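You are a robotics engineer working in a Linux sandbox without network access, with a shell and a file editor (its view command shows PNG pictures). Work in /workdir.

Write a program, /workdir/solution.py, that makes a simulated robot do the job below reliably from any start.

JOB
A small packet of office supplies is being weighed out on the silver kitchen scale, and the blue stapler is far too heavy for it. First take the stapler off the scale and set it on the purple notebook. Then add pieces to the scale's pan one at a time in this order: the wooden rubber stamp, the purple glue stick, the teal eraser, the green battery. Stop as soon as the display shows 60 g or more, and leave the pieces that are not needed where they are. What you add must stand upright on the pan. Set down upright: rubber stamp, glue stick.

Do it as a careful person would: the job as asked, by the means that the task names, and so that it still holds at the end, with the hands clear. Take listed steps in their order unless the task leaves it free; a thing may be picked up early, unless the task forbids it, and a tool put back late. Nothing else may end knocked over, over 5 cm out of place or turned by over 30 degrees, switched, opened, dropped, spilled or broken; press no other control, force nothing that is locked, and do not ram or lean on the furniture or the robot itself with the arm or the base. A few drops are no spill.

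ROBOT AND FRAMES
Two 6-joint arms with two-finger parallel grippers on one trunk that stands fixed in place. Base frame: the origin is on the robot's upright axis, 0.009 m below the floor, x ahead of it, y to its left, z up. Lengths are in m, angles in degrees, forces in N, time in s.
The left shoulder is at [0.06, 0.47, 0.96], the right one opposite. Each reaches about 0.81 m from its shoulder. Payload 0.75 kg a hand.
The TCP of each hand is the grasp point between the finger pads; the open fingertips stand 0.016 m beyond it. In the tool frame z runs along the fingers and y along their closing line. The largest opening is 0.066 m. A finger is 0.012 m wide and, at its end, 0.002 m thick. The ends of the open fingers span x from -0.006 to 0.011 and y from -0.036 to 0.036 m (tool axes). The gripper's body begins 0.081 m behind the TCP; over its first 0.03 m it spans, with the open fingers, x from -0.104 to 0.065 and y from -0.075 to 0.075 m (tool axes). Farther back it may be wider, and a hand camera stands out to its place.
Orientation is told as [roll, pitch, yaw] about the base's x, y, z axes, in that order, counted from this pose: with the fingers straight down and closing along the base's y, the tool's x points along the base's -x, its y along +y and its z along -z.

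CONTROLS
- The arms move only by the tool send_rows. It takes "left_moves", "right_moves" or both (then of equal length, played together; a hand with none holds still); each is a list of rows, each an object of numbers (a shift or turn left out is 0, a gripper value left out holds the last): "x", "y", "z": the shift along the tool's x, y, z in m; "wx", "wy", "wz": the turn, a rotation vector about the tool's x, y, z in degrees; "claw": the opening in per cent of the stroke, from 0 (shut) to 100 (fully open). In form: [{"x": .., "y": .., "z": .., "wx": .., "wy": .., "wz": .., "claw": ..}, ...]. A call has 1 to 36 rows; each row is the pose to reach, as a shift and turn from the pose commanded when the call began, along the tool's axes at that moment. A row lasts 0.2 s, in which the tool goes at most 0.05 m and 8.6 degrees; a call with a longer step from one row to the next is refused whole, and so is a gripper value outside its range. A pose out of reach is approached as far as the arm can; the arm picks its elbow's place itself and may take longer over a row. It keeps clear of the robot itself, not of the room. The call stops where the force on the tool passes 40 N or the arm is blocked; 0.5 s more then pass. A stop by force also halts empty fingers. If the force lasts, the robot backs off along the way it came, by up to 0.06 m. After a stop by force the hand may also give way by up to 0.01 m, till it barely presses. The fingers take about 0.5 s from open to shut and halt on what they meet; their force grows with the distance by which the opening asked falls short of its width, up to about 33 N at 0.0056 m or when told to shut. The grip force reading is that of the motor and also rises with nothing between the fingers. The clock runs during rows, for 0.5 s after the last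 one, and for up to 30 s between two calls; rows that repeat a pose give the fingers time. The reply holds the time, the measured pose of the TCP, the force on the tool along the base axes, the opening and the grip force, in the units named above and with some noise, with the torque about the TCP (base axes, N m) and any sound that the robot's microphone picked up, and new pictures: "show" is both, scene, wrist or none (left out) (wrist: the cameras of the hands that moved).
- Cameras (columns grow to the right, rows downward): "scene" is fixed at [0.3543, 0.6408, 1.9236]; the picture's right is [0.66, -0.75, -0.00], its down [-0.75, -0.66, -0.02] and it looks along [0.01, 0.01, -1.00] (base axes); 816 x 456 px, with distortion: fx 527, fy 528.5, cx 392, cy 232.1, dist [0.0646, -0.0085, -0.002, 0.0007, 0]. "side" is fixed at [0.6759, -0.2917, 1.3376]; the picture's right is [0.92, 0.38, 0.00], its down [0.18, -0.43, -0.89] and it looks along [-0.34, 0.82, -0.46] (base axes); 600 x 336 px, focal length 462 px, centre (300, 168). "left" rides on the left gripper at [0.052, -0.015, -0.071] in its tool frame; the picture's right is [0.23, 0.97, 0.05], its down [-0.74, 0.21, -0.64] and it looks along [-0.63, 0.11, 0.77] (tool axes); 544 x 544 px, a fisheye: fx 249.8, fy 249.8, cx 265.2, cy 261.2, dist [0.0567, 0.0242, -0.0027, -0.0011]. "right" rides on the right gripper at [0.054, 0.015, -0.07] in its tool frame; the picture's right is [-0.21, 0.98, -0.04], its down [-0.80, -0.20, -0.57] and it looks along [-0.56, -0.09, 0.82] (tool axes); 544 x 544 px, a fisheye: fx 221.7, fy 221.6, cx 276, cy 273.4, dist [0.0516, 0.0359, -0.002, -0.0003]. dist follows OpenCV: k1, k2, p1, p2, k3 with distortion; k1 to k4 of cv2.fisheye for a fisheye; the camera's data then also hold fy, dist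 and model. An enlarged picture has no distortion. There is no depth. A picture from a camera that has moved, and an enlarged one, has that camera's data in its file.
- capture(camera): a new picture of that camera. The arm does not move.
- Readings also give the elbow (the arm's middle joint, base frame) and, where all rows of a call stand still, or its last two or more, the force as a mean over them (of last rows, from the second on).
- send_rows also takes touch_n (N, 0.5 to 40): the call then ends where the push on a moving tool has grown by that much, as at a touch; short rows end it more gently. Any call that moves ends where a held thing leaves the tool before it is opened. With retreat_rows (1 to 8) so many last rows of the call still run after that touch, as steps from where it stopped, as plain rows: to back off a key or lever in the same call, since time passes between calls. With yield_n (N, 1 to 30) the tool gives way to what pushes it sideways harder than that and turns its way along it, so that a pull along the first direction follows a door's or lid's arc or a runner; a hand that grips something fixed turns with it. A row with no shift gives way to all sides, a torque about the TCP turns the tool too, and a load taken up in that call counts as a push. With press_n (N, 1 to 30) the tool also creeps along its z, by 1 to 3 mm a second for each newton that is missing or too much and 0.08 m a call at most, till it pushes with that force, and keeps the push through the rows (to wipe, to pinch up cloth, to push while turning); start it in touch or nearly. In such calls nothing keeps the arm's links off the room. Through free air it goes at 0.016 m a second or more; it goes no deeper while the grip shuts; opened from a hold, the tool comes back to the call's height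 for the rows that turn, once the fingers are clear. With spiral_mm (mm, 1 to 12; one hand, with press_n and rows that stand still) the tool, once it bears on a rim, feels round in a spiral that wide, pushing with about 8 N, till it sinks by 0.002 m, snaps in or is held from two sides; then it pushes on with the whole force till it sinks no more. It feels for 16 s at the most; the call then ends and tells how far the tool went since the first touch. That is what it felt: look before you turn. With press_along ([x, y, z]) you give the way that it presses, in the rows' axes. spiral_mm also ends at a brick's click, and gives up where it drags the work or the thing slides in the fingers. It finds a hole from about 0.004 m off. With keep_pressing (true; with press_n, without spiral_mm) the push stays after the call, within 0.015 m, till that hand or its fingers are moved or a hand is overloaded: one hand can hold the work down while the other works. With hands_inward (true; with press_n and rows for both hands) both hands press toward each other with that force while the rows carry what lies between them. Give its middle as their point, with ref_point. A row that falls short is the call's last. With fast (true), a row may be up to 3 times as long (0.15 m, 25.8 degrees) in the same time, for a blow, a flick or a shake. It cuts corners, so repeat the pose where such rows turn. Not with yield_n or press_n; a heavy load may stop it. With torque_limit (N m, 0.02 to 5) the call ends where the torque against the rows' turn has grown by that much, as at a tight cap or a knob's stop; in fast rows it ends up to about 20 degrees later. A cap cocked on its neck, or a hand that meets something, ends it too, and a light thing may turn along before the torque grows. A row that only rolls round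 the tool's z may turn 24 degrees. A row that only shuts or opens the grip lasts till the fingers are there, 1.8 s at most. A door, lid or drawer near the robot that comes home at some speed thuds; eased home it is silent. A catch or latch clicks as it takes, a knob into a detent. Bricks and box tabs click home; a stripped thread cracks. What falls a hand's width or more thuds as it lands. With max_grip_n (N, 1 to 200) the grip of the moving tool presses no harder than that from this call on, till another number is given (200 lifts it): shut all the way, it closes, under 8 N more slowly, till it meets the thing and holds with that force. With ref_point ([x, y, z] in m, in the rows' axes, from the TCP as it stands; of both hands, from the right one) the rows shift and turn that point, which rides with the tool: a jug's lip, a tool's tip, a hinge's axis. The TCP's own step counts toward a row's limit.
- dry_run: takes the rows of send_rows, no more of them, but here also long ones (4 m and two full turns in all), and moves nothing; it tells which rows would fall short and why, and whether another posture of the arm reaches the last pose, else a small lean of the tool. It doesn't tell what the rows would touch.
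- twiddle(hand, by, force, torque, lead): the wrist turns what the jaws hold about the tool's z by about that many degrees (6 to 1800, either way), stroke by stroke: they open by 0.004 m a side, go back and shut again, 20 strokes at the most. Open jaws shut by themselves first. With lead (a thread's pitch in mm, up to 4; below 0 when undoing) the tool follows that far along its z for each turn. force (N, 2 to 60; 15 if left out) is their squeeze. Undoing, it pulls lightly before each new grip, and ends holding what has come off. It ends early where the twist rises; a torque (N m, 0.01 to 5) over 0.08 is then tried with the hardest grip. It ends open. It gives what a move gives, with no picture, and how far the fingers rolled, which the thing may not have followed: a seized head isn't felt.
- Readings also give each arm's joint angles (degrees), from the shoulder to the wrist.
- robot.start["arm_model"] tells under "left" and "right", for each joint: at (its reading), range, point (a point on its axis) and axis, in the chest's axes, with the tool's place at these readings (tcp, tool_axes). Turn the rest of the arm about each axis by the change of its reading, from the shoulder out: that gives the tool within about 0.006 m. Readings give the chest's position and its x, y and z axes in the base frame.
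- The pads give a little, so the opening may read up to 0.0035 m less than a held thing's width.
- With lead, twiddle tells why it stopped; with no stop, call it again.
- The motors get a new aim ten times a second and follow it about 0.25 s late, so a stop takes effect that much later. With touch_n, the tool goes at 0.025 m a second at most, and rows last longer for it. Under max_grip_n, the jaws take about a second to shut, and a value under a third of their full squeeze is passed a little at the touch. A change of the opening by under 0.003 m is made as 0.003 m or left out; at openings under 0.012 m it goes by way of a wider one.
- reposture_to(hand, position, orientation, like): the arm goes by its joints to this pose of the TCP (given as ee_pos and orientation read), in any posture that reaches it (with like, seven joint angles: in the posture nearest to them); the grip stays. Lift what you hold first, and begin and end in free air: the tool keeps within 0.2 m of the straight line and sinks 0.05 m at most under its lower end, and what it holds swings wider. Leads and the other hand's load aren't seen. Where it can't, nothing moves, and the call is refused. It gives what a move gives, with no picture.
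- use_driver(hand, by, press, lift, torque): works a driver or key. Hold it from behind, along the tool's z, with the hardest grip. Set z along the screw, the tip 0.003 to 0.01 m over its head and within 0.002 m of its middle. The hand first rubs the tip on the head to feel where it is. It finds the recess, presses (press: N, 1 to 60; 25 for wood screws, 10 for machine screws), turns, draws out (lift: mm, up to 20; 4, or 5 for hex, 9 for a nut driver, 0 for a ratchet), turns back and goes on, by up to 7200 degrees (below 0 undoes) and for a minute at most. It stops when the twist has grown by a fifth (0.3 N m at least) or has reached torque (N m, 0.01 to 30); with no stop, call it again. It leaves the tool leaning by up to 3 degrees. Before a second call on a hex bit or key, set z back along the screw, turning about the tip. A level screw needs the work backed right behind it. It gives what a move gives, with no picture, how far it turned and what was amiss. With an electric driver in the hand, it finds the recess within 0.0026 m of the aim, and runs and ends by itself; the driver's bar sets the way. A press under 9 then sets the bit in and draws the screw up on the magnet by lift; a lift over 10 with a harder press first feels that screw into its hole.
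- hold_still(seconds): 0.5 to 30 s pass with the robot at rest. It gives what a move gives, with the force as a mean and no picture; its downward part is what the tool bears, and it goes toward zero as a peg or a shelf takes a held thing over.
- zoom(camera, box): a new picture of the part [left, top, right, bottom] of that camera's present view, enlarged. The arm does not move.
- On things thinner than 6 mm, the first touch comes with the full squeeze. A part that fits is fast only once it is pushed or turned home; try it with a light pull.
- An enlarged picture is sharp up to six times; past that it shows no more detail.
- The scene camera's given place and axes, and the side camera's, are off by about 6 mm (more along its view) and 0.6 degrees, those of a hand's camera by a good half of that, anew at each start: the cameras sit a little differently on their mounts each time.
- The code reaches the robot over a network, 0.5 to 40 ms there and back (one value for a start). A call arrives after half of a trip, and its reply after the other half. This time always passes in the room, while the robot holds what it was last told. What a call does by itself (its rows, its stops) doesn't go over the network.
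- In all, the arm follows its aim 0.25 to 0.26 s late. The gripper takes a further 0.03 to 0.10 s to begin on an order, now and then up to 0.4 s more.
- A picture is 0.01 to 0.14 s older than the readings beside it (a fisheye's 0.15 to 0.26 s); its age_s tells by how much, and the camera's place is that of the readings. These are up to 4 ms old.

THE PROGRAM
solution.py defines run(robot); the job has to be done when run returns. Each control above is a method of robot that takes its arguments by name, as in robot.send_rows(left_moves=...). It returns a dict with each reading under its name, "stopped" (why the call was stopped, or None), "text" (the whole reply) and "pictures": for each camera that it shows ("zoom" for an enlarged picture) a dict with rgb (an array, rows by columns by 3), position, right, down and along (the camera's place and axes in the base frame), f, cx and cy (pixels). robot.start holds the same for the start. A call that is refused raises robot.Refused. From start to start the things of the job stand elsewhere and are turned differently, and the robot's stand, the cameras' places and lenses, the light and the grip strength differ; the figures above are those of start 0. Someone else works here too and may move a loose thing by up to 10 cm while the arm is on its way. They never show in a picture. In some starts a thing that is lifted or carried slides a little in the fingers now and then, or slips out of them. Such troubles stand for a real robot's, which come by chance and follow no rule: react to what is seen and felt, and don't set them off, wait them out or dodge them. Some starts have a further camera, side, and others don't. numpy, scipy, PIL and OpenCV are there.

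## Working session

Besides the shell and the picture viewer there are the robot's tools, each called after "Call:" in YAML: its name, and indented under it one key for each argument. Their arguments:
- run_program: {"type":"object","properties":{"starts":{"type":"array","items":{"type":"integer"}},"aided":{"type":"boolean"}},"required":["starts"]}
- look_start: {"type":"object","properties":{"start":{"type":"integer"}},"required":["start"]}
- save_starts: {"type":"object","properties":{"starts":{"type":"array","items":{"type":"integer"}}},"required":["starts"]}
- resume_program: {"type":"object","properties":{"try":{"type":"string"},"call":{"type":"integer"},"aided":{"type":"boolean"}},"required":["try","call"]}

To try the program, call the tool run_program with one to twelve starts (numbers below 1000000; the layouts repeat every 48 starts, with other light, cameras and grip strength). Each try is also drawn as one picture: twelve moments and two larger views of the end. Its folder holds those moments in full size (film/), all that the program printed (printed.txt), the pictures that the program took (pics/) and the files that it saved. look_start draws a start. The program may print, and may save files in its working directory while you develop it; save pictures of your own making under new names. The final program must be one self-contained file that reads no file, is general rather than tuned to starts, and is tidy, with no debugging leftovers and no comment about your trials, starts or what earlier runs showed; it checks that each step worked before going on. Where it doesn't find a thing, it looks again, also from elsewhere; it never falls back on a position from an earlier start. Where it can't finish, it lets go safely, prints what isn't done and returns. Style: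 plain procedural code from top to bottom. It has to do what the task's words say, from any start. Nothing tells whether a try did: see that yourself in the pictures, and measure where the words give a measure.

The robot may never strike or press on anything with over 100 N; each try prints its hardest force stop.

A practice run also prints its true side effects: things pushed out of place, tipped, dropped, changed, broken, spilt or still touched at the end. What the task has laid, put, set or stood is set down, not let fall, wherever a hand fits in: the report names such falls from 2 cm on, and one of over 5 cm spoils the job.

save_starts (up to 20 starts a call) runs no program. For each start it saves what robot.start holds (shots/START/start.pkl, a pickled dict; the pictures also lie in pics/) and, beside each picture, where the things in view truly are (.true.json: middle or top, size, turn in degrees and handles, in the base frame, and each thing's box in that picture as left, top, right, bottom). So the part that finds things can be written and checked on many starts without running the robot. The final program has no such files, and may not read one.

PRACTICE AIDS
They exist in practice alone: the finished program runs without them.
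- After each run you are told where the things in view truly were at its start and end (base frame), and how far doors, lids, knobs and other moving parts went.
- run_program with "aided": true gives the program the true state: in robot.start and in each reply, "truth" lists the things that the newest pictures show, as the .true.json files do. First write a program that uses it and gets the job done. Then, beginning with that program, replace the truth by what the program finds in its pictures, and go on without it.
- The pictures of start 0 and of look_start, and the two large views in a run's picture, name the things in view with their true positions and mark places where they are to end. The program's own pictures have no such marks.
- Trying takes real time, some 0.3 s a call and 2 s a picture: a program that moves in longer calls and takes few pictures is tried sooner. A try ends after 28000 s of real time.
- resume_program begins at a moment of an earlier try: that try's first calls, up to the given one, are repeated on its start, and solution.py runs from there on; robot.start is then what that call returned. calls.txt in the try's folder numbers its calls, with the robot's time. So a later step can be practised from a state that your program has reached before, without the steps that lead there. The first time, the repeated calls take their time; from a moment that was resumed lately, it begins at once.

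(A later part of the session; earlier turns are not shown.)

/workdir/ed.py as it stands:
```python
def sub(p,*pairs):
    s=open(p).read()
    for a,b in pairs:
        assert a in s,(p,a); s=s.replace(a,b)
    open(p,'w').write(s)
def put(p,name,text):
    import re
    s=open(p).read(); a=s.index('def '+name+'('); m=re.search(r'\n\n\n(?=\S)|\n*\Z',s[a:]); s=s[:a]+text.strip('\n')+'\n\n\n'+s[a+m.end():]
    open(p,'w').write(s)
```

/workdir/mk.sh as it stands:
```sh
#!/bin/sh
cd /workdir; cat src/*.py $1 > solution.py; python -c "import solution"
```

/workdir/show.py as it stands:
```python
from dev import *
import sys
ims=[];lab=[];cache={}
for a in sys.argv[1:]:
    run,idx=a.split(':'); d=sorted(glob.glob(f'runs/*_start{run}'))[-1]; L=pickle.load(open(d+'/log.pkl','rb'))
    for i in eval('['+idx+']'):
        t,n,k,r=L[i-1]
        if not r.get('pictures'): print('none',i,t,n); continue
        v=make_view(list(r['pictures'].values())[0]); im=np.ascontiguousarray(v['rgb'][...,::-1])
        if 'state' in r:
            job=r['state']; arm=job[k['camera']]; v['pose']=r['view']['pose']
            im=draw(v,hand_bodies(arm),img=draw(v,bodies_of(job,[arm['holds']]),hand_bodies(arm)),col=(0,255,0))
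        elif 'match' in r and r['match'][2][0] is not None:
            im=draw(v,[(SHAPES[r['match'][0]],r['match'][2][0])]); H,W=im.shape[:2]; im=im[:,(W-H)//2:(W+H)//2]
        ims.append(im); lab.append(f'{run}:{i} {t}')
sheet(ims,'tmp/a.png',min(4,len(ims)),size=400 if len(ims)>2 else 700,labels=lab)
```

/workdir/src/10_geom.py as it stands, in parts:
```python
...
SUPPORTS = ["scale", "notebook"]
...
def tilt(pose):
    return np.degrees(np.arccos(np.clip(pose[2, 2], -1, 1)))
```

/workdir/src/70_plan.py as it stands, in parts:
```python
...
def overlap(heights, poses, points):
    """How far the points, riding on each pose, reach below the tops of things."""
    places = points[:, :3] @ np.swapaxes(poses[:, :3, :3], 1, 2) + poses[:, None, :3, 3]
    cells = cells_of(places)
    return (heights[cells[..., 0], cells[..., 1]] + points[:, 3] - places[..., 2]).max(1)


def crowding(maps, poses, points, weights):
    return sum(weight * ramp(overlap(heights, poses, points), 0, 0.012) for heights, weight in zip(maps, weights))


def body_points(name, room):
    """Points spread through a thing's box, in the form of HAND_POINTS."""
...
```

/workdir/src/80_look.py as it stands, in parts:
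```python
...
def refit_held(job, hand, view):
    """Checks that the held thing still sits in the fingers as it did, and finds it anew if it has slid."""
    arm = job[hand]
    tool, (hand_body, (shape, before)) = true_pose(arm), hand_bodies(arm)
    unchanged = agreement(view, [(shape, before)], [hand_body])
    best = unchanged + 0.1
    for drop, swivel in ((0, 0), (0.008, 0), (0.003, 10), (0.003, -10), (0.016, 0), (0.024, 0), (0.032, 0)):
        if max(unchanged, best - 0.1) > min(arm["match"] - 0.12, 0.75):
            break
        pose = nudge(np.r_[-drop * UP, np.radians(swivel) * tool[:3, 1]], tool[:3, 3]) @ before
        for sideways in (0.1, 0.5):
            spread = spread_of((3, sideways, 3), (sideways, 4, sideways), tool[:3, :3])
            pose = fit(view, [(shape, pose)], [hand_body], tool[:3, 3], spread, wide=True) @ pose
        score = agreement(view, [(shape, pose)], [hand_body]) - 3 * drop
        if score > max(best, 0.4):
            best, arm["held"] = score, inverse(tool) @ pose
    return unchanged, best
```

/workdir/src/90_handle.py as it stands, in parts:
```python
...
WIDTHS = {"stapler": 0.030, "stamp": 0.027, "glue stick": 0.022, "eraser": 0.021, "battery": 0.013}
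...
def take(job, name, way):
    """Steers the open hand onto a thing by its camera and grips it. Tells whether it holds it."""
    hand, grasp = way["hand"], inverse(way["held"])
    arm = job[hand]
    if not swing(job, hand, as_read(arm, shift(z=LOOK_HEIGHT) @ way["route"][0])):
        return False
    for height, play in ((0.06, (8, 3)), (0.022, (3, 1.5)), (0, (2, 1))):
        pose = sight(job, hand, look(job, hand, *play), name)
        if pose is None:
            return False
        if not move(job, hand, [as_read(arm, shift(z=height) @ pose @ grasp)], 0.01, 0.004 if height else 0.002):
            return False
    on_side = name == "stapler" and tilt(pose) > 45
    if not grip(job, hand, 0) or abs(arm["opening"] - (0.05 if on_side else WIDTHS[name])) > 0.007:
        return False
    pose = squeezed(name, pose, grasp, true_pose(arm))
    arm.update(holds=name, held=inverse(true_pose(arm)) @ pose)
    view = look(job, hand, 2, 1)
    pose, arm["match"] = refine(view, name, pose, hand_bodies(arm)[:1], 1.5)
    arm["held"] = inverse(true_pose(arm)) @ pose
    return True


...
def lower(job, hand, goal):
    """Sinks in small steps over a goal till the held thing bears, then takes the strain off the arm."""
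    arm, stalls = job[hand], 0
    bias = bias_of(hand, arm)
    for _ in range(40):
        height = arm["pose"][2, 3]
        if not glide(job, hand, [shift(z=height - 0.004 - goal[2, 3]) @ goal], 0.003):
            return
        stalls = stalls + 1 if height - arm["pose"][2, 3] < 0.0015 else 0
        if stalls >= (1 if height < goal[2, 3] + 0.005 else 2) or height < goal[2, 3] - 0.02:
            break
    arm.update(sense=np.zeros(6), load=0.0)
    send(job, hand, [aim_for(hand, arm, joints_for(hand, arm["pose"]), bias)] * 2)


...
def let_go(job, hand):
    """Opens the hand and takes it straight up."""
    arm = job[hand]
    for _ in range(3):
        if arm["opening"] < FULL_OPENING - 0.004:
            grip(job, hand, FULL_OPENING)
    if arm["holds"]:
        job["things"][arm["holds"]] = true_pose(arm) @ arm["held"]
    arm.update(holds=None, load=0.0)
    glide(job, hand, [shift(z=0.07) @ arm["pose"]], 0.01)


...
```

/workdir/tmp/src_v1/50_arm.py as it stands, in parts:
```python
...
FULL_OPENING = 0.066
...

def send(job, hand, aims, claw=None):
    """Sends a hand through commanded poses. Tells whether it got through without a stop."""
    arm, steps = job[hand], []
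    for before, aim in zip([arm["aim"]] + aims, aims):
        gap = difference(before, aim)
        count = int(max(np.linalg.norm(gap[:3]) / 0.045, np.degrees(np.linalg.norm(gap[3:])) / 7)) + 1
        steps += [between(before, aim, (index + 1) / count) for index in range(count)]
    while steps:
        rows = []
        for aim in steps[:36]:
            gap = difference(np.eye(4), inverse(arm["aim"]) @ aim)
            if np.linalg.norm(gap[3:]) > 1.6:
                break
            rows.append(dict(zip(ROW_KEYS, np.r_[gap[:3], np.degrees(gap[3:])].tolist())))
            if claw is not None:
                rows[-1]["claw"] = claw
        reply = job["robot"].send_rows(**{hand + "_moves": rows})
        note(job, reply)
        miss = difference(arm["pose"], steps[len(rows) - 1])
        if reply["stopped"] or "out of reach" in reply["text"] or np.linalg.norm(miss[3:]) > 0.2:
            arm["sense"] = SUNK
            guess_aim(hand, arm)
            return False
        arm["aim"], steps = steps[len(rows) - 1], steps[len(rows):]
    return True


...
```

Call:
resume_program:
  try: "013_start124"
  call: 27

```text
start 124: the program ran to its end; ended at 174 s after 129 calls; force stops 0; side effects: none; picture: runs/017_start124/film.png
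truly, at the start (base frame, m): stapler middle [0.573, -0.057, 0.774], turned -92.0 degrees; notebook middle [0.456, 0.19, 0.747], turned -5.0 degrees; rubber stamp middle [0.245, -0.038, 0.779], turned 10.0 degrees; kitchen scale pan top [0.573, -0.057, 0.758], turned -92.0 degrees; glue stick middle [0.461, -0.219, 0.789], turned -18.0 degrees; eraser middle [0.363, -0.163, 0.746], turned -56.0 degrees; kitchen scale tare button middle [0.468, -0.108, 0.759], slid to -0.0 (shut 0.0, open 0.002); punch lever middle [0.543, -0.343, 0.806], turned to -0.0 degrees (shut 0.0, open 30.0); stapler arm middle [0.567, -0.057, 0.797], turned to -0.0 degrees (shut 0.0, open 6.0); battery middle [0.568, -0.182, 0.747], turned -106.0 degrees; hole punch middle [0.534, -0.341, 0.764], turned -107.0 degrees; kitchen scale middle [0.555, -0.056, 0.749], turned -92.0 degrees; clear key middle [0.651, -0.305, 0.756], slid to -0.0 (shut 0.0, open 0.002); zero key middle [0.648, -0.331, 0.756], slid to -0.0 (shut 0.0, open 0.002); equals key middle [0.645, -0.358, 0.756], slid to -0.0 (shut 0.0, open 0.002); plus key middle [0.641, -0.385, 0.756], slid to -0.0 (shut 0.0, open 0.002)
truly, at the end (base frame, m): stapler middle [0.49, 0.188, 0.772], turned -4.0 degrees; notebook middle [0.456, 0.19, 0.747], turned -5.0 degrees; rubber stamp middle [0.588, -0.041, 0.797], turned -105.0 degrees; kitchen scale pan top [0.573, -0.057, 0.758], turned -92.0 degrees; glue stick middle [0.525, -0.069, 0.807], turned -5.0 degrees; punch lever middle [0.543, -0.343, 0.806], turned to -0.0 degrees (shut 0.0, open 30.0); hole punch middle [0.534, -0.341, 0.764], turned -107.0 degrees; eraser middle [0.363, -0.163, 0.746], turned -56.0 degrees
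truly, parts that move: kitchen scale tare button slides from 0 (shut) to 2 (open) mm: -0 at the start, -0 to -0 on the way, -0 at the end; punch lever turns from 0 (shut) to 30 (open) degrees: -0 at the start, -0 to -0 on the way, -0 at the end; stapler arm turns from 0 (shut) to 6 (open) degrees: -0 at the start, -0 to 3.2 on the way, -0 at the end; clear key slides from 0 (shut) to 2 (open) mm: -0 at the start, -0 to -0 on the way, -0 at the end; zero key slides from 0 (shut) to 2 (open) mm: -0 at the start, -0 to -0 on the way, -0 at the end; equals key slides from 0 (shut) to 2 (open) mm: -0 at the start, -0 to -0 on the way, -0 at the end; plus key slides from 0 (shut) to 2 (open) mm: -0 at the start, -0 to -0 on the way, -0 at the end; one key slides from 0 (shut) to 2 (open) mm: -0 at the start, -0 to -0 on the way, -0 at the end
stapl l6 s2/7 s20/10 g-10 =0 | stamp r6 g-2 =45 | glue  r4 s7/4 g4 =85 | Done.
```

```bash
cd /workdir && head -18 runs/017_start124/trace.txt | cut -c1-170; python show.py 124:$(grep -E "look" runs/017_start124/trace.txt | head -11 | awk '{printf "%s,",$1}')
```

```text
  9 survey True L0.742 sl88 ne63 sp53 sm100 ge92 es64 bt96  scale[539 -49] noteb[443 198] stapl[547  59]L stamp[226 -32] glue [ 445 -214] erase[ 345 -156] batte[ 529 -168
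  9 PLAN stapler left c6.5 lean 28 to [448 197 776]
 11 look l 0.78 [-13  13   3] [ 0  2 -1] sight stapler 0.66 [1 0]
 13 look l 0.68 [-15  12   0] [0 4 0] sight stapler 0.71 [ 2 -1]
 15 look l 0.62 [-15  11  -1] [0 4 0] sight stapler 0.52 [0 0]
 18 look l 1.00 [-16  12  -1] [0 4 0]
 21 look l 0.94 [-15  13   0] [0 4 0] held 0.36 0.16/0.44 tilt 95 h 54 o 51.0 SLID [ 2  0 -1] [-0. -7. -0.] sup 1.00/18
 23 look l 0.91 [-15  12   1] [1 3 0] held 0.36 0.36/0.46 tilt 96 h 55 o 50.4 sup 0.75/8
 25 look l 0.86 [-14  10   3] [ 1  0 -1] held 0.36 0.33/0.43 tilt 97 h 59 o 50.4 sup 0.75/12
 27 look l 0.90 [-15  10   5] [ 1 -1 -1] held 0.36 0.30/0.40 tilt 96 h 60 o 50.1 sup 0.75/8
 29 look l 0.77 [-13  10   6] [ 0 -2 -1] held 0.36 0.39/0.49 tilt 94 h 59 o 50.1 sup 0.83/6 sight notebook 0.83 [0 0]
 31 look l 0.74 [-13  10   6] [ 0 -2 -1] held 0.36 0.09/0.45 tilt 95 h 26 o 50.1 SLID [12  1 15] [-0. 10.  0.] sup 0.25/20
 33 look l 0.44 [-13  10   7] [ 0 -2 -1] held 0.36 0.38/0.48 tilt 95 h 42 o 49.8 sup 1.00/7
 40 lowered gap -9.9
 52 survey True L0.742 sl92 ne71 sp76 sm100 ge89 es65 bt94  scale[539 -49] noteb[444 198] stapl[456 197]L stamp[226 -32] glue [ 445 -214] erase[ 345 -156] batte[ 529 -168
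 53 weigh 0
 53 PLAN stamp right c5.9 lean 40 to [572 -35 760]
 56 look r 1.00 [-13   5   9] [ 1 -2 -2] sight stamp 1.00 [0 0]
```

View /workdir/tmp/a.png

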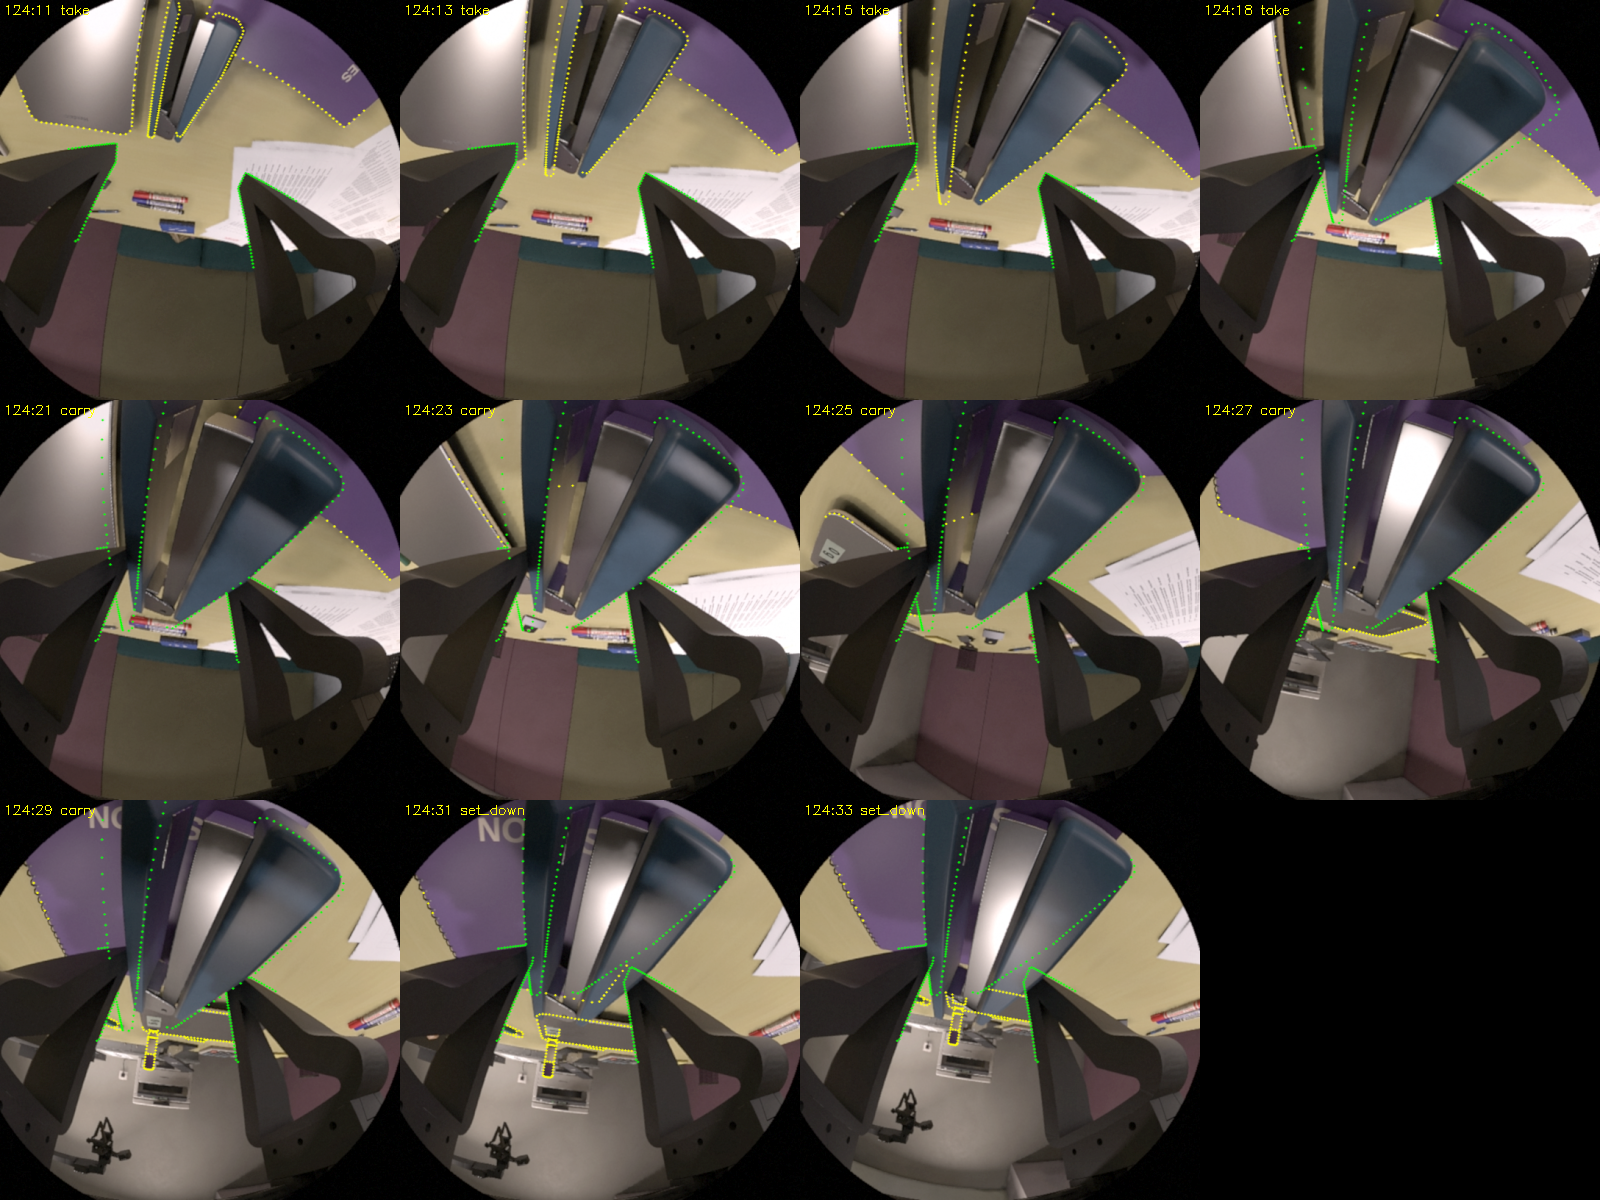

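```bash
cd /workdir && grep SLID runs/01[1-7]_*/trace.txt | sed -E 's/runs.0//; s/_start/ /; s/.trace.txt//; s/look (.) [0-9.]+ \[[^]]*\] \[[^]]*\]/\1/; s/ +/ /g; s/ sup.*//' | cut -c1-120
```

```text
11 106: 26 l held 0.81 0.63/0.75 tilt 0 h 37 o 31.2 SLID [-1 0 0] [ 0. -0. -0.]
11 107: 72 l held 0.88 0.70/0.88 tilt 0 h 27 o 27.6 SLID [-2 0 2] [ 0. -1. -0.]
11 115: 66 l held 0.83 0.64/0.93 tilt 2 h 41 o 29.4 SLID [-1 -1 1] [ 0. 1. -0.]
12 119: 22 l held 0.73 0.28/0.58 tilt 1 h 36 o 32.0 SLID [-1 1 0] [0. 1. 1.]
12 119: 24 l held 0.73 0.53/0.70 tilt 1 h 37 o 32.0 SLID [0 0 0] [ 0. -1. 0.]
12 120:112 r held 0.80 0.30/0.84 tilt 4 h 24 o 23.2 SLID [ 2 0 12] [ 0. -4. 0.]
12 121: 22 l held 0.76 0.07/0.75 tilt 4 h 34 o 31.6 SLID [4 1 1] [1. 3. 1.]
12 123: 31 l held 0.66 0.19/0.61 tilt 7 h 19 o 31.7 SLID [12 0 2] [0. 7. 0.]
12 123: 33 l held 0.66 0.30/0.55 tilt 5 h 16 o 31.4 SLID [ 7 0 -1] [ 0. 5. -0.]
12 123: 35 l held 0.66 0.26/0.50 tilt 2 h 24 o 31.4 SLID [-2 0 1] [ 0. -2. 0.]
12 123:105 r held 0.83 0.29/0.88 tilt 0 h 2 o 23.5 SLID [12 0 18] [ 0. -0. -0.]
13 125: 62 r held 0.82 0.38/0.80 tilt 6 h 33 o 28.5 SLID [-3 0 6] [ 0. -7. -0.]
13 126: 27 r held 0.58 0.14/0.56 tilt 2 h 30 o 31.5 SLID [4 0 3] [ 0. 1. -0.]
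13 126:110 r held 0.81 0.38/0.93 tilt 4 h 4 o 23.6 SLID [-3 0 11] [ 0. -5. -0.]
13 126:113 r held 0.81 0.12/0.68 tilt 4 h 5 o 23.4 SLID [ 7 0 18] [0. 0. 0.]
13 131: 23 l held 0.66 0.32/0.62 tilt 5 h 30 o 32.2 SLID [7 1 0] [0. 5. 1.]
13 131: 25 l held 0.66 0.40/0.62 tilt 8 h 35 o 32.2 SLID [ 0 1 11] [0. 5. 0.]
15 134:129 r held 0.93 0.44/0.91 tilt 2 h 26 o 23.2 SLID [-1 0 4] [-0. -3. 0.]
16 136:232 r held 0.90 0.33/0.64 tilt 16 h 41 o 23.2 SLID [ -7 1 -16] [ -0. -16. 0.]
16 137:219 l held 0.62 0.40/0.67 tilt 85 h 25 o 23.5 SLID [-1 -1 8] [0. 3. 0.]
16 137:221 l held 0.62 0.37/0.66 tilt 75 h 42 o 23.5 SLID [ 3 -1 -6] [ 0. -1. 0.]
16 137:227 l held 0.62 0.41/0.90 tilt 24 h 50 o 23.0 SLID [-5 -1 -7] [ 0. -7. -0.]
16 138: 27 l held 0.94 0.50/0.87 tilt 2 h 36 o 31.4 SLID [2 0 3] [-0. 1. -0.]
16 138: 62 l held 0.94 0.09/0.89 tilt 2 h 18 o 31.4 SLID [ 2 0 23] [ 0. -1. -0.]
16 139: 23 l held 0.46 0.29/0.55 tilt 3 h 35 o 31.6 SLID [2 1 2] [0. 3. 1.]
16 139:123 r held 0.93 0.53/0.94 tilt 77 h 21 o 27.8 SLID [ 5 0 11] [-0. 12. 0.]
17 124: 21 l held 0.36 0.16/0.44 tilt 95 h 54 o 51.0 SLID [ 2 0 -1] [-0. -7. -0.]
17 124: 31 l held 0.36 0.09/0.45 tilt 95 h 26 o 50.1 SLID [12 1 15] [-0. 10. 0.]
17 124:106 r held 0.63 0.44/0.83 tilt 3 h 10 o 23.5 SLID [0 0 7] [-0. -4. 0.]
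```

```bash
cd /workdir && python - <<'E'
from ed import *
sub('src/80_look.py',('max(best, 0.4):','max(best, 0.48):'))
sub('src/50_arm.py',
('def send(job, hand, aims, claw=None):','def send(job, hand, aims, claw=None, **options):'),
('send_rows(**{hand + "_moves": rows})','send_rows(**{hand + "_moves": rows}, **options)'))
put('src/50_arm.py','grip','''
def grip(job, hand, claw, newtons=200):
    return send(job, hand, [job[hand]["aim"]] * 4, claw=claw, max_grip_n=newtons)
''')
sub('src/90_handle.py',
('''    on_side = name == "stapler" and tilt(pose) > 45
    if not grip(job, hand, 0) or abs(arm["opening"] - (0.05 if on_side else WIDTHS[name])) > 0.007:
''','''    # A stapler on its side is gripped from lid to base, and so gently that it doesn't staple.
    width, newtons = (0.051, 16) if name == "stapler" and tilt(pose) > 45 else (WIDTHS[name], 200)
    if not grip(job, hand, 0, newtons) or abs(arm["opening"] - width) > 0.007:
'''),
('grip(job, hand, FULL_OPENING)','grip(job, hand, 100)'),
('height < goal[2, 3] - 0.02:','height < goal[2, 3] - 0.03:'))
E
cat > exp/all.py <<'E'

ENOUGH=200
E
./mk.sh "exp/spy.py exp/all.py"
```

```text
(no output)
```

Call:
run_program:
  starts: [140,141]

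```text
start 140: the program ran to its end; ended at 436 s after 386 calls; force stops 3, the hardest at 43 N; side effects: eraser was pushed out of place; battery was pushed out of place; picture: runs/018_start140/film.png
truly, at the start (base frame, m): stapler middle [0.494, -0.064, 0.786], turned -97.0 degrees; notebook middle [0.385, 0.197, 0.758], turned 178.0 degrees; rubber stamp middle [0.282, 0.006, 0.791], turned 131.0 degrees; kitchen scale pan top [0.494, -0.064, 0.77], turned -97.0 degrees; glue stick middle [0.38, -0.275, 0.8], turned 123.0 degrees; kitchen scale tare button middle [0.384, -0.106, 0.771], slid to -0.0 (shut 0.0, open 0.002); battery middle [0.433, -0.193, 0.759], turned -126.0 degrees; eraser middle [0.294, -0.147, 0.758], turned -95.0 degrees; stapler arm middle [0.487, -0.063, 0.809], turned to -0.0 degrees (shut 0.0, open 6.0); punch lever middle [0.505, -0.344, 0.818], turned to -0.0 degrees (shut 0.0, open 30.0); kitchen scale middle [0.476, -0.061, 0.761], turned -97.0 degrees; hole punch middle [0.495, -0.342, 0.775], turned -103.0 degrees; clear key middle [0.607, -0.325, 0.767], slid to -0.0 (shut 0.0, open 0.002); one key middle [0.628, -0.31, 0.767], slid to -0.0 (shut 0.0, open 0.002); zero key middle [0.624, -0.347, 0.767], slid to -0.0 (shut 0.0, open 0.002); four key middle [0.649, -0.294, 0.767], slid to -0.0 (shut 0.0, open 0.002)
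truly, at the end (base frame, m): stapler middle [0.365, 0.168, 0.781], turned -31.0 degrees; notebook middle [0.386, 0.197, 0.758], turned 178.0 degrees; rubber stamp middle [0.497, -0.044, 0.809], turned 114.0 degrees; kitchen scale pan top [0.495, -0.062, 0.77], turned -97.0 degrees; glue stick middle [0.46, -0.104, 0.818], turned 138.0 degrees; punch lever middle [0.504, -0.347, 0.818], turned to -0.0 degrees (shut 0.0, open 30.0); hole punch middle [0.495, -0.345, 0.775], turned -102.0 degrees; document middle [0.587, 0.445, 0.753], its own corners [[0.467, 0.582, 0.752], [0.418, 0.378, 0.754], [0.707, 0.308, 0.752], [0.756, 0.513, 0.754]], 100% lying open; clear key middle [0.607, -0.325, 0.767], slid to -0.0 (shut 0.0, open 0.002)
truly, parts that move: kitchen scale tare button slides from 0 (shut) to 2 (open) mm: -0 at the start, -0 to -0 on the way, -0 at the end; stapler arm turns from 0 (shut) to 6 (open) degrees: -0 at the start, -0 to -0 on the way, -0 at the end; punch lever turns from 0 (shut) to 30 (open) degrees: -0 at the start, -0 to -0 on the way, -0 at the end; clear key slides from 0 (shut) to 2 (open) mm: -0 at the start, -0 to -0 on the way, -0 at the end; one key slides from 0 (shut) to 2 (open) mm: -0 at the start, -0 to -0 on the way, -0 at the end; zero key slides from 0 (shut) to 2 (open) mm: -0 at the start, -0 to -0 on the way, -0 at the end; four key slides from 0 (shut) to 2 (open) mm: -0 at the start, -0 to -0 on the way, -0 at the end; punch pins slides from 0 (shut) to 8 (open) mm: -0 at the start, -0 to -0 on the way, 0 at the end
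stapl r5 g4 =0 | stamp r3 s6/5 g0 =45 | glue  r3 g2 =85 | erase r24 s3/0 s4/2 STOP 156 set_down stopped in row 2 (right hand): the force g18 =109 | batte r26 STOP 181 take stopped in row 2 (right hand): the force Xtake@182 batte r26 Xtake@201 batte r28 STOP 219 take stopped in row 2 (right hand): the force Xtake@220 batte r26 g-5 HANDVIEW HANDVIEW batte r26 Xtake@328 HANDVIEW HANDVIEW batte None The packet is not weighed out: there is no way to bring the battery onto the scale.

start 141: the program ran to its end; ended at 189 s after 163 calls; force stops 0; side effects: eraser was pushed out of place; picture: runs/018_start141/film.png
truly, at the start (base frame, m): stapler middle [0.51, -0.027, 0.788], turned -101.0 degrees; notebook middle [0.444, 0.204, 0.76], turned -2.0 degrees; rubber stamp middle [0.245, 0.014, 0.793], turned 82.0 degrees; kitchen scale pan top [0.51, -0.027, 0.772], turned -101.0 degrees; glue stick middle [0.333, -0.243, 0.802], turned -172.0 degrees; stapler arm middle [0.504, -0.026, 0.811], turned to -0.0 degrees (shut 0.0, open 6.0); eraser middle [0.319, -0.107, 0.76], turned -95.0 degrees; kitchen scale tare button middle [0.397, -0.06, 0.773], slid to -0.0 (shut 0.0, open 0.002); kitchen scale middle [0.493, -0.023, 0.763], turned -101.0 degrees; punch pins middle [0.429, -0.3, 0.796], slid to -0.0 (shut 0.0, open 0.008); punch lever middle [0.455, -0.321, 0.82], turned to -0.0 degrees (shut 0.0, open 30.0); hole punch middle [0.448, -0.315, 0.777], turned -128.0 degrees; battery middle [0.548, -0.195, 0.761], turned -97.0 degrees; plus key middle [0.593, -0.305, 0.769], slid to -0.0 (shut 0.0, open 0.002); equals key middle [0.606, -0.281, 0.769], slid to -0.0 (shut 0.0, open 0.002); zero key middle [0.62, -0.258, 0.769], slid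 to -0.0 (shut 0.0, open 0.002)
truly, at the end (base frame, m): stapler middle [0.447, 0.205, 0.783], turned -153.0 degrees; notebook middle [0.444, 0.204, 0.76], turned -2.0 degrees; rubber stamp middle [0.502, -0.006, 0.811], turned 48.0 degrees; kitchen scale pan top [0.51, -0.027, 0.772], turned -101.0 degrees; glue stick middle [0.531, -0.074, 0.82], turned -177.0 degrees; punch lever middle [0.455, -0.321, 0.82], turned to -0.0 degrees (shut 0.0, open 30.0); punch pins middle [0.429, -0.3, 0.796], slid to -0.0 (shut 0.0, open 0.008); hole punch middle [0.448, -0.315, 0.777], turned -128.0 degrees; stapler arm middle [0.443, 0.211, 0.806], turned to -0.0 degrees (shut 0.0, open 6.0); plus key middle [0.593, -0.305, 0.769], slid to -0.0 (shut 0.0, open 0.002)
truly, parts that move: stapler arm turns from 0 (shut) to 6 (open) degrees: -0 at the start, -0 to -0 on the way, -0 at the end; kitchen scale tare button slides from 0 (shut) to 2 (open) mm: -0 at the start, -0 to -0 on the way, -0 at the end; punch pins slides from 0 (shut) to 8 (open) mm: -0 at the start, -0 to -0 on the way, -0 at the end; punch lever turns from 0 (shut) to 30 (open) degrees: -0 at the start, -0 to -0 on the way, -0 at the end; plus key slides from 0 (shut) to 2 (open) mm: -0 at the start, -0 to -0 on the way, -0 at the end; equals key slides from 0 (shut) to 2 (open) mm: -0 at the start, -0 to -0 on the way, -0 at the end; zero key slides from 0 (shut) to 2 (open) mm: -0 at the start, -0 to -0 on the way, -0 at the end; clear key slides from 0 (shut) to 2 (open) mm: -0 at the start, -0 to -0 on the way, -0 at the end
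stapl l7 g1 =0 | stamp r5 g-2 =45 | glue  r5 g2 =85 | erase r22 s2/4 g-1 =109 | batte None The packet is not weighed out: there is no way to bring the battery onto the scale.
```

```bash
cd /workdir && python - <<'E'
from ed import *
put('src/70_plan.py','crowding','''
def crowding(maps, poses, points, weights):
    return sum(weight * np.interp(overlap(heights, poses, points), (0, 0.012, 0.06), (0, 1, 1.6))
               for heights, weight in zip(maps, weights))
''')
E
cat > exp/paths.py <<'E'


ONCE={'notebook','scale','stapler','stamp','glue stick'}
_sight0=sight
def sight(job,h,v,n):
    if n in SUPPORTS and n in ONCE: ONCE.remove(n); JOB['line'].append('NOSUP'); return None
    return _sight0(job,h,v,n)
_move0=move
def move(job,h,goals,step,tolerance):
    n=job[h]['holds']
    if n in ONCE and len(goals)>2 and (n=='glue stick' or ('notebook' if n=='stapler' else 'scale') not in ONCE and JOB['line'][-1]!='NOSUP'):
        ONCE.remove(n); _move0(job,h,goals,step,tolerance); JOB['line'].append('HALT'); return False
    return _move0(job,h,goals,step,tolerance)
_read0=read_display
def read_display(v,scale,least):
    r=_read0(v,scale,least); JOB['line'].append('(%s)'%r)
    return None if v['pose'][2,3]>1.3 else r
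E
./mk.sh "exp/spy.py exp/paths.py"
```

```text
(no output)
```

Call:
run_program:
  starts: [142,143]

```text
start 142: the program ran to its end; ended at 474 s after 375 calls; force stops 0; side effects: none; picture: runs/019_start142/film.png
truly, at the start (base frame, m): stapler middle [0.513, 0.042, 0.776], turned -93.0 degrees; notebook middle [0.371, 0.257, 0.748], turned 14.0 degrees; rubber stamp middle [0.328, 0.072, 0.781], turned -178.0 degrees; kitchen scale pan top [0.513, 0.042, 0.76], turned -93.0 degrees; glue stick middle [0.369, -0.213, 0.79], turned -121.0 degrees; punch lever middle [0.499, -0.224, 0.807], turned to -0.0 degrees (shut 0.0, open 30.0); eraser middle [0.301, -0.031, 0.747], turned -48.0 degrees; kitchen scale tare button middle [0.407, -0.008, 0.761], slid to -0.0 (shut 0.0, open 0.002); punch pins middle [0.476, -0.249, 0.783], slid to -0.0 (shut 0.0, open 0.008); stapler arm middle [0.506, 0.042, 0.798], turned to -0.0 degrees (shut 0.0, open 6.0); hole punch middle [0.492, -0.231, 0.765], turned -44.0 degrees; battery middle [0.527, -0.121, 0.749], turned -66.0 degrees; kitchen scale middle [0.495, 0.043, 0.751], turned -93.0 degrees; clear key middle [0.642, -0.151, 0.757], slid to -0.0 (shut 0.0, open 0.002); zero key middle [0.641, -0.178, 0.757], slid to -0.0 (shut 0.0, open 0.002); equals key middle [0.64, -0.205, 0.757], slid to -0.0 (shut 0.0, open 0.002)
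truly, at the end (base frame, m): stapler middle [0.374, 0.255, 0.771], turned -18.0 degrees; notebook middle [0.371, 0.258, 0.748], turned 14.0 degrees; rubber stamp middle [0.361, 0.07, 0.79], turned -177.0 degrees; kitchen scale pan top [0.513, 0.042, 0.76], turned -93.0 degrees; glue stick middle [0.369, -0.213, 0.79], turned -121.0 degrees; document middle [0.537, 0.539, 0.743], its own corners [[0.403, 0.663, 0.742], [0.376, 0.455, 0.744], [0.67, 0.416, 0.742], [0.698, 0.624, 0.744]], 100% lying open; stapler arm middle [0.372, 0.249, 0.793], turned to -0.0 degrees (shut 0.0, open 6.0); punch lever middle [0.499, -0.224, 0.807], turned to -0.0 degrees (shut 0.0, open 30.0); document middle [0.568, 0.574, 0.743], its own corners [[0.436, 0.699, 0.743], [0.406, 0.491, 0.742], [0.701, 0.45, 0.742], [0.73, 0.657, 0.748]], 100% lying open; hole punch middle [0.492, -0.231, 0.765], turned -44.0 degrees
truly, parts that move: punch lever turns from 0 (shut) to 30 (open) degrees: -0 at the start, -0 to -0 on the way, -0 at the end; kitchen scale tare button slides from 0 (shut) to 2 (open) mm: -0 at the start, -0 to -0 on the way, -0 at the end; punch pins slides from 0 (shut) to 8 (open) mm: -0 at the start, -0 to -0 on the way, -0 at the end; stapler arm turns from 0 (shut) to 6 (open) degrees: -0 at the start, -0 to -0 on the way, -0 at the end; clear key slides from 0 (shut) to 2 (open) mm: -0 at the start, -0 to -0 on the way, -0 at the end; zero key slides from 0 (shut) to 2 (open) mm: -0 at the start, -0 to -0 on the way, -0 at the end; equals key slides from 0 (shut) to 2 (open) mm: -0 at the start, -0 to -0 on the way, -0 at the end; one key slides from 0 (shut) to 2 (open) mm: -0 at the start, -0 to -0 on the way, -0 at the end
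stapl l4 s3/1 s20/1 STOP 26 carry stopped in row 4 (left hand): the held t Xcarry@27 stapl l3 s23/8 NOSUP s2/2 HALT Xcarry@64 g3 stapl l2 STOP 92 carry stopped in row 3 (left hand): the held t Xcarry@93 stapl l2 g4 (0) (0) HANDVIEW (0) =0 | stamp l3 NOSUP g0 stamp l3 HALT Xcarry@202 g-1 stamp l9 Xtake@227 stamp l11 Xtake@243 stamp l13 Xtake@263 stamp l15 Xtake@277 stamp l17 Xtake@295 stamp l19 Xtake@309 stamp l21 Xtake@325 stamp l23 Xtake@343 stamp l24 Xtake@358 stamp l25 Xtake@374 The packet is not weighed out: the stamp does not stand on the scale.

start 143: the program ran to its end; ended at 546 s after 501 calls; force stops 0; side effects: none; picture: runs/019_start143/film.png
truly, at the start (base frame, m): stapler middle [0.515, -0.014, 0.774], turned -78.0 degrees; notebook middle [0.398, 0.212, 0.746], turned 3.0 degrees; rubber stamp middle [0.265, 0.05, 0.779], turned -36.0 degrees; kitchen scale pan top [0.515, -0.014, 0.758], turned -78.0 degrees; glue stick middle [0.324, -0.174, 0.788], turned 122.0 degrees; stapler arm middle [0.508, -0.016, 0.797], turned to -0.0 degrees (shut 0.0, open 6.0); eraser middle [0.3, -0.067, 0.746], turned -83.0 degrees; kitchen scale middle [0.498, -0.018, 0.749], turned -78.0 degrees; kitchen scale tare button middle [0.425, -0.09, 0.759], slid to -0.0 (shut 0.0, open 0.002); battery middle [0.51, -0.176, 0.747], turned -55.0 degrees; punch lever middle [0.509, -0.324, 0.806], turned to -0.0 degrees (shut 0.0, open 30.0); document middle [0.582, 0.468, 0.741], its own corners [[0.458, 0.601, 0.74], [0.416, 0.396, 0.742], [0.707, 0.335, 0.74], [0.749, 0.541, 0.742]], 100% lying open; document middle [0.679, 0.368, 0.741], its own corners [[0.502, 0.409, 0.741], [0.582, 0.214, 0.743], [0.856, 0.327, 0.744], [0.777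, 0.521, 0.744]], 100% lying open; document middle [0.702, 0.349, 0.742], its own corners [[0.525, 0.39, 0.743], [0.605, 0.195, 0.741], [0.879, 0.309, 0.745], [0.799, 0.503, 0.743]], 100% lying open; hole punch middle [0.5, -0.325, 0.763], turned -85.0 degrees
truly, at the end (base frame, m): stapler middle [0.377, 0.216, 0.771], turned -176.0 degrees; notebook middle [0.396, 0.218, 0.746], turned 5.0 degrees; rubber stamp middle [0.525, 0.013, 0.797], turned 10.0 degrees; kitchen scale pan top [0.516, -0.02, 0.758], turned -79.0 degrees; glue stick middle [0.494, -0.054, 0.806], turned 103.0 degrees; punch lever middle [0.509, -0.324, 0.806], turned to -0.0 degrees (shut 0.0, open 30.0); hole punch middle [0.5, -0.325, 0.763], turned -85.0 degrees; document middle [0.582, 0.468, 0.741], its own corners [[0.458, 0.601, 0.74], [0.416, 0.396, 0.742], [0.707, 0.335, 0.74], [0.749, 0.541, 0.742]], 100% lying open; plus key middle [0.606, -0.375, 0.755], slid to -0.0 (shut 0.0, open 0.002); stapler arm middle [0.355, 0.208, 0.77], turned to -0.0 degrees (shut 0.0, open 6.0); equals key middle [0.605, -0.348, 0.755], slid to -0.0 (shut 0.0, open 0.002)
truly, parts that move: stapler arm turns from 0 (shut) to 6 (open) degrees: -0 at the start, -0 to 0.2 on the way, -0 at the end; kitchen scale tare button slides from 0 (shut) to 2 (open) mm: -0 at the start, -0 to -0 on the way, -0 at the end; punch lever turns from 0 (shut) to 30 (open) degrees: -0 at the start, -0 to -0 on the way, -0 at the end; plus key slides from 0 (shut) to 2 (open) mm: -0 at the start, -0 to -0 on the way, -0 at the end; equals key slides from 0 (shut) to 2 (open) mm: -0 at the start, -0 to -0 on the way, -0 at the end; silver clip jaw turns from 0 (shut) to 30 (open) degrees: -0 at the start, -0 to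 -0 on the way, -0 at the end; clear key slides from 0 (shut) to 2 (open) mm: -0 at the start, -0 to -0 on the way, -0 at the end; one key slides from 0 (shut) to 2 (open) mm: -0 at the start, -0 to -0 on the way, -0 at the end
stapl r10 Xtake@20 stapl r10 s5/1 NOSUP g1 stapl r10 HALT Xcarry@96 g-0 stapl l6 s2/0 STOP 131 carry stopped in row 6 (left hand): the held t Xcarry@132 stapl l9 Xtake@153 stapl l10 Xtake@175 stapl l9 Xtake@192 stapl l10 Xtake@211 stapl l11 g-0 (0) (0) HANDVIEW (0) =0 | stamp r5 NOSUP g-1 stamp l5 HALT Xcarry@346 g-1 stamp r5 g0 (45) (45) HANDVIEW (45) =45 | glue  r3 HALT Xcarry@433 g0 glue  r2 g2 (85) (85) HANDVIEW (85) =85 | Done.
```

```bash
cd /workdir && f(){ awk -v a=$2 -v b=$3 '$1>=a && $1<=b' runs/019_start$1/trace.txt | sed -E 's/survey True L[0-9.]+ //; s/scale\[[^]]*\] noteb\[[^]]*\]//; s/erase.*//; s/sl[0-9]+ ne[0-9]+ //; s/(es|bt)[0-9]+ //g; s/ +/ /g' | cut -c1-130; }; f 142 196 277; echo; f 143 132 232; python show.py 142:217,223,225,227 143:141,147,149,151
```

```text
199 look l 0.81 [ 7 -4 1] [0 0 0]
201 look l 0.83 [ 7 -4 1] [ 0 -1 0] held 0.76 0.70/0.80 tilt 0 h 30 o 27.7 sup 1.00/43
202 FAIL carry
210 lowered gap -0.5
221 sp89 sm59 ge97 stapl[382 254] stamp[339 53]L glue [ 378 -219] 
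221 PLAN stamp left c9.2 lean 21 to [539 68 758]
223 look l 0.65 [ 9 -3 0] [ 0 -1 0] sight stamp 0.38 [0 0]
225 look l 0.61 [ 9 -5 -1] [ 0 -1 0] sight stamp 0.34 [0 0]
227 look l 0.58 [10 -6 -1] [-1 -2 -1] sight stamp 0.28 None
227 FAIL take
239 sp90 sm54 sm53 sm0 ge95 stapl[382 254] stamp[339 53]L glue [ 378 -219] 
239 PLAN stamp left c11.2 lean 21 to [539 68 758]
241 look l 0.67 [ 9 -3 0] [ 0 -1 0] sight stamp 0.36 [0 0]
243 look l 0.63 [ 9 -5 -1] [ 0 -1 0] sight stamp 0.31 None
243 FAIL take
255 sp91 sm53 sm55 sm0 ge95 stapl[382 254] stamp[339 53]L glue [ 378 -219] 
255 PLAN stamp left c13.3 lean 21 to [539 68 758]
257 look l 0.67 [ 9 -4 0] [ 0 -1 0] sight stamp 0.35 [0 0]
261 look l 0.63 [ 9 -5 -1] [ 0 -1 0] sight stamp 0.34 [ 0 -1]
263 look l 0.63 [ 9 -5 -2] [-1 -1 0] sight stamp 0.31 None
263 FAIL take
275 sp89 sm53 sm55 sm0 ge95 stapl[382 254] stamp[339 53]L glue [ 378 -218] 
275 PLAN stamp left c15.2 lean 21 to [539 68 758]
277 look l 0.66 [ 9 -4 0] [ 0 -1 0] sight stamp 0.31 None
277 FAIL take

132 STOP stopped in row 6 (left hand): the held thing left the tool; the commanded pose is now the measured one
132 FAIL carry
147 sp60 sm100 ge98 stapl[496 47]L stamp[272 40] glue [ 333 -185] 
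147 PLAN stapler left c8.5 lean 43 to [430 208 764]
149 look l 0.77 [ 10 -22 15] [-1 2 1] sight stapler 0.85 [0 0]
151 look l 0.55 [ 9 -21 3] [1 1 0] sight stapler 0.47 [1 0]
153 look l 0.42 [ 10 -15 -4] [2 1 2] sight stapler 0.26 None
153 FAIL take
167 sp61 sm100 ge98 stapl[496 47]L stamp[272 40] glue [ 333 -185] 
167 PLAN stapler left c9.9 lean 15 to [385 196 764]
169 look l 0.57 [ 9 -10 -9] [-3 -2 0] sight stapler 0.47 [1 2]
171 look l 0.55 [ 8 -19 -6] [-3 -1 1] sight stapler 0.52 [-1 0]
173 look l 0.59 [ 7 -18 0] [-2 1 0] sight stapler 0.60 [-2 0]
175 FAIL take
190 sp48 sp59 sm100 ge98 stapl[495 59]L stamp[272 40] glue [ 333 -185] 
190 PLAN stapler left c9.2 lean 25 to [403 206 764]
192 look l 0.49 [ 10 -11 -9] [-3 -3 0] sight stapler 0.32 None
192 FAIL take
207 sp60 sm100 ge96 stapl[495 59]L stamp[272 40] glue [ 333 -185] 
207 PLAN stapler left c10.4 lean 43 to [429 211 764]
209 look l 0.60 [ 11 -13 -5] [-1 -3 0] sight stapler 0.34 [0 0]
211 look l 0.45 [ 12 -13 -6] [-1 -3 0] sight stapler 0.27 None
211 FAIL take
225 sp62 sm100 ge98 stapl[495 59]L stamp[272 40] glue [ 333 -185] 
225 PLAN stapler left c11.0 lean 0 to [402 206 764]
228 look l 0.65 [ 9 -5 -10] [ 2 1 -1] sight stapler 0.37 [-1 2]
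231 look l 0.76 [ 9 -7 -10] [3 1 0] sight stapler 0.71 [0 1]
```

```bash
cd /workdir && python show.py 142:218,223,225,227 143:143,149,151,153,163,169,171,173
```

```text
(no output)
```

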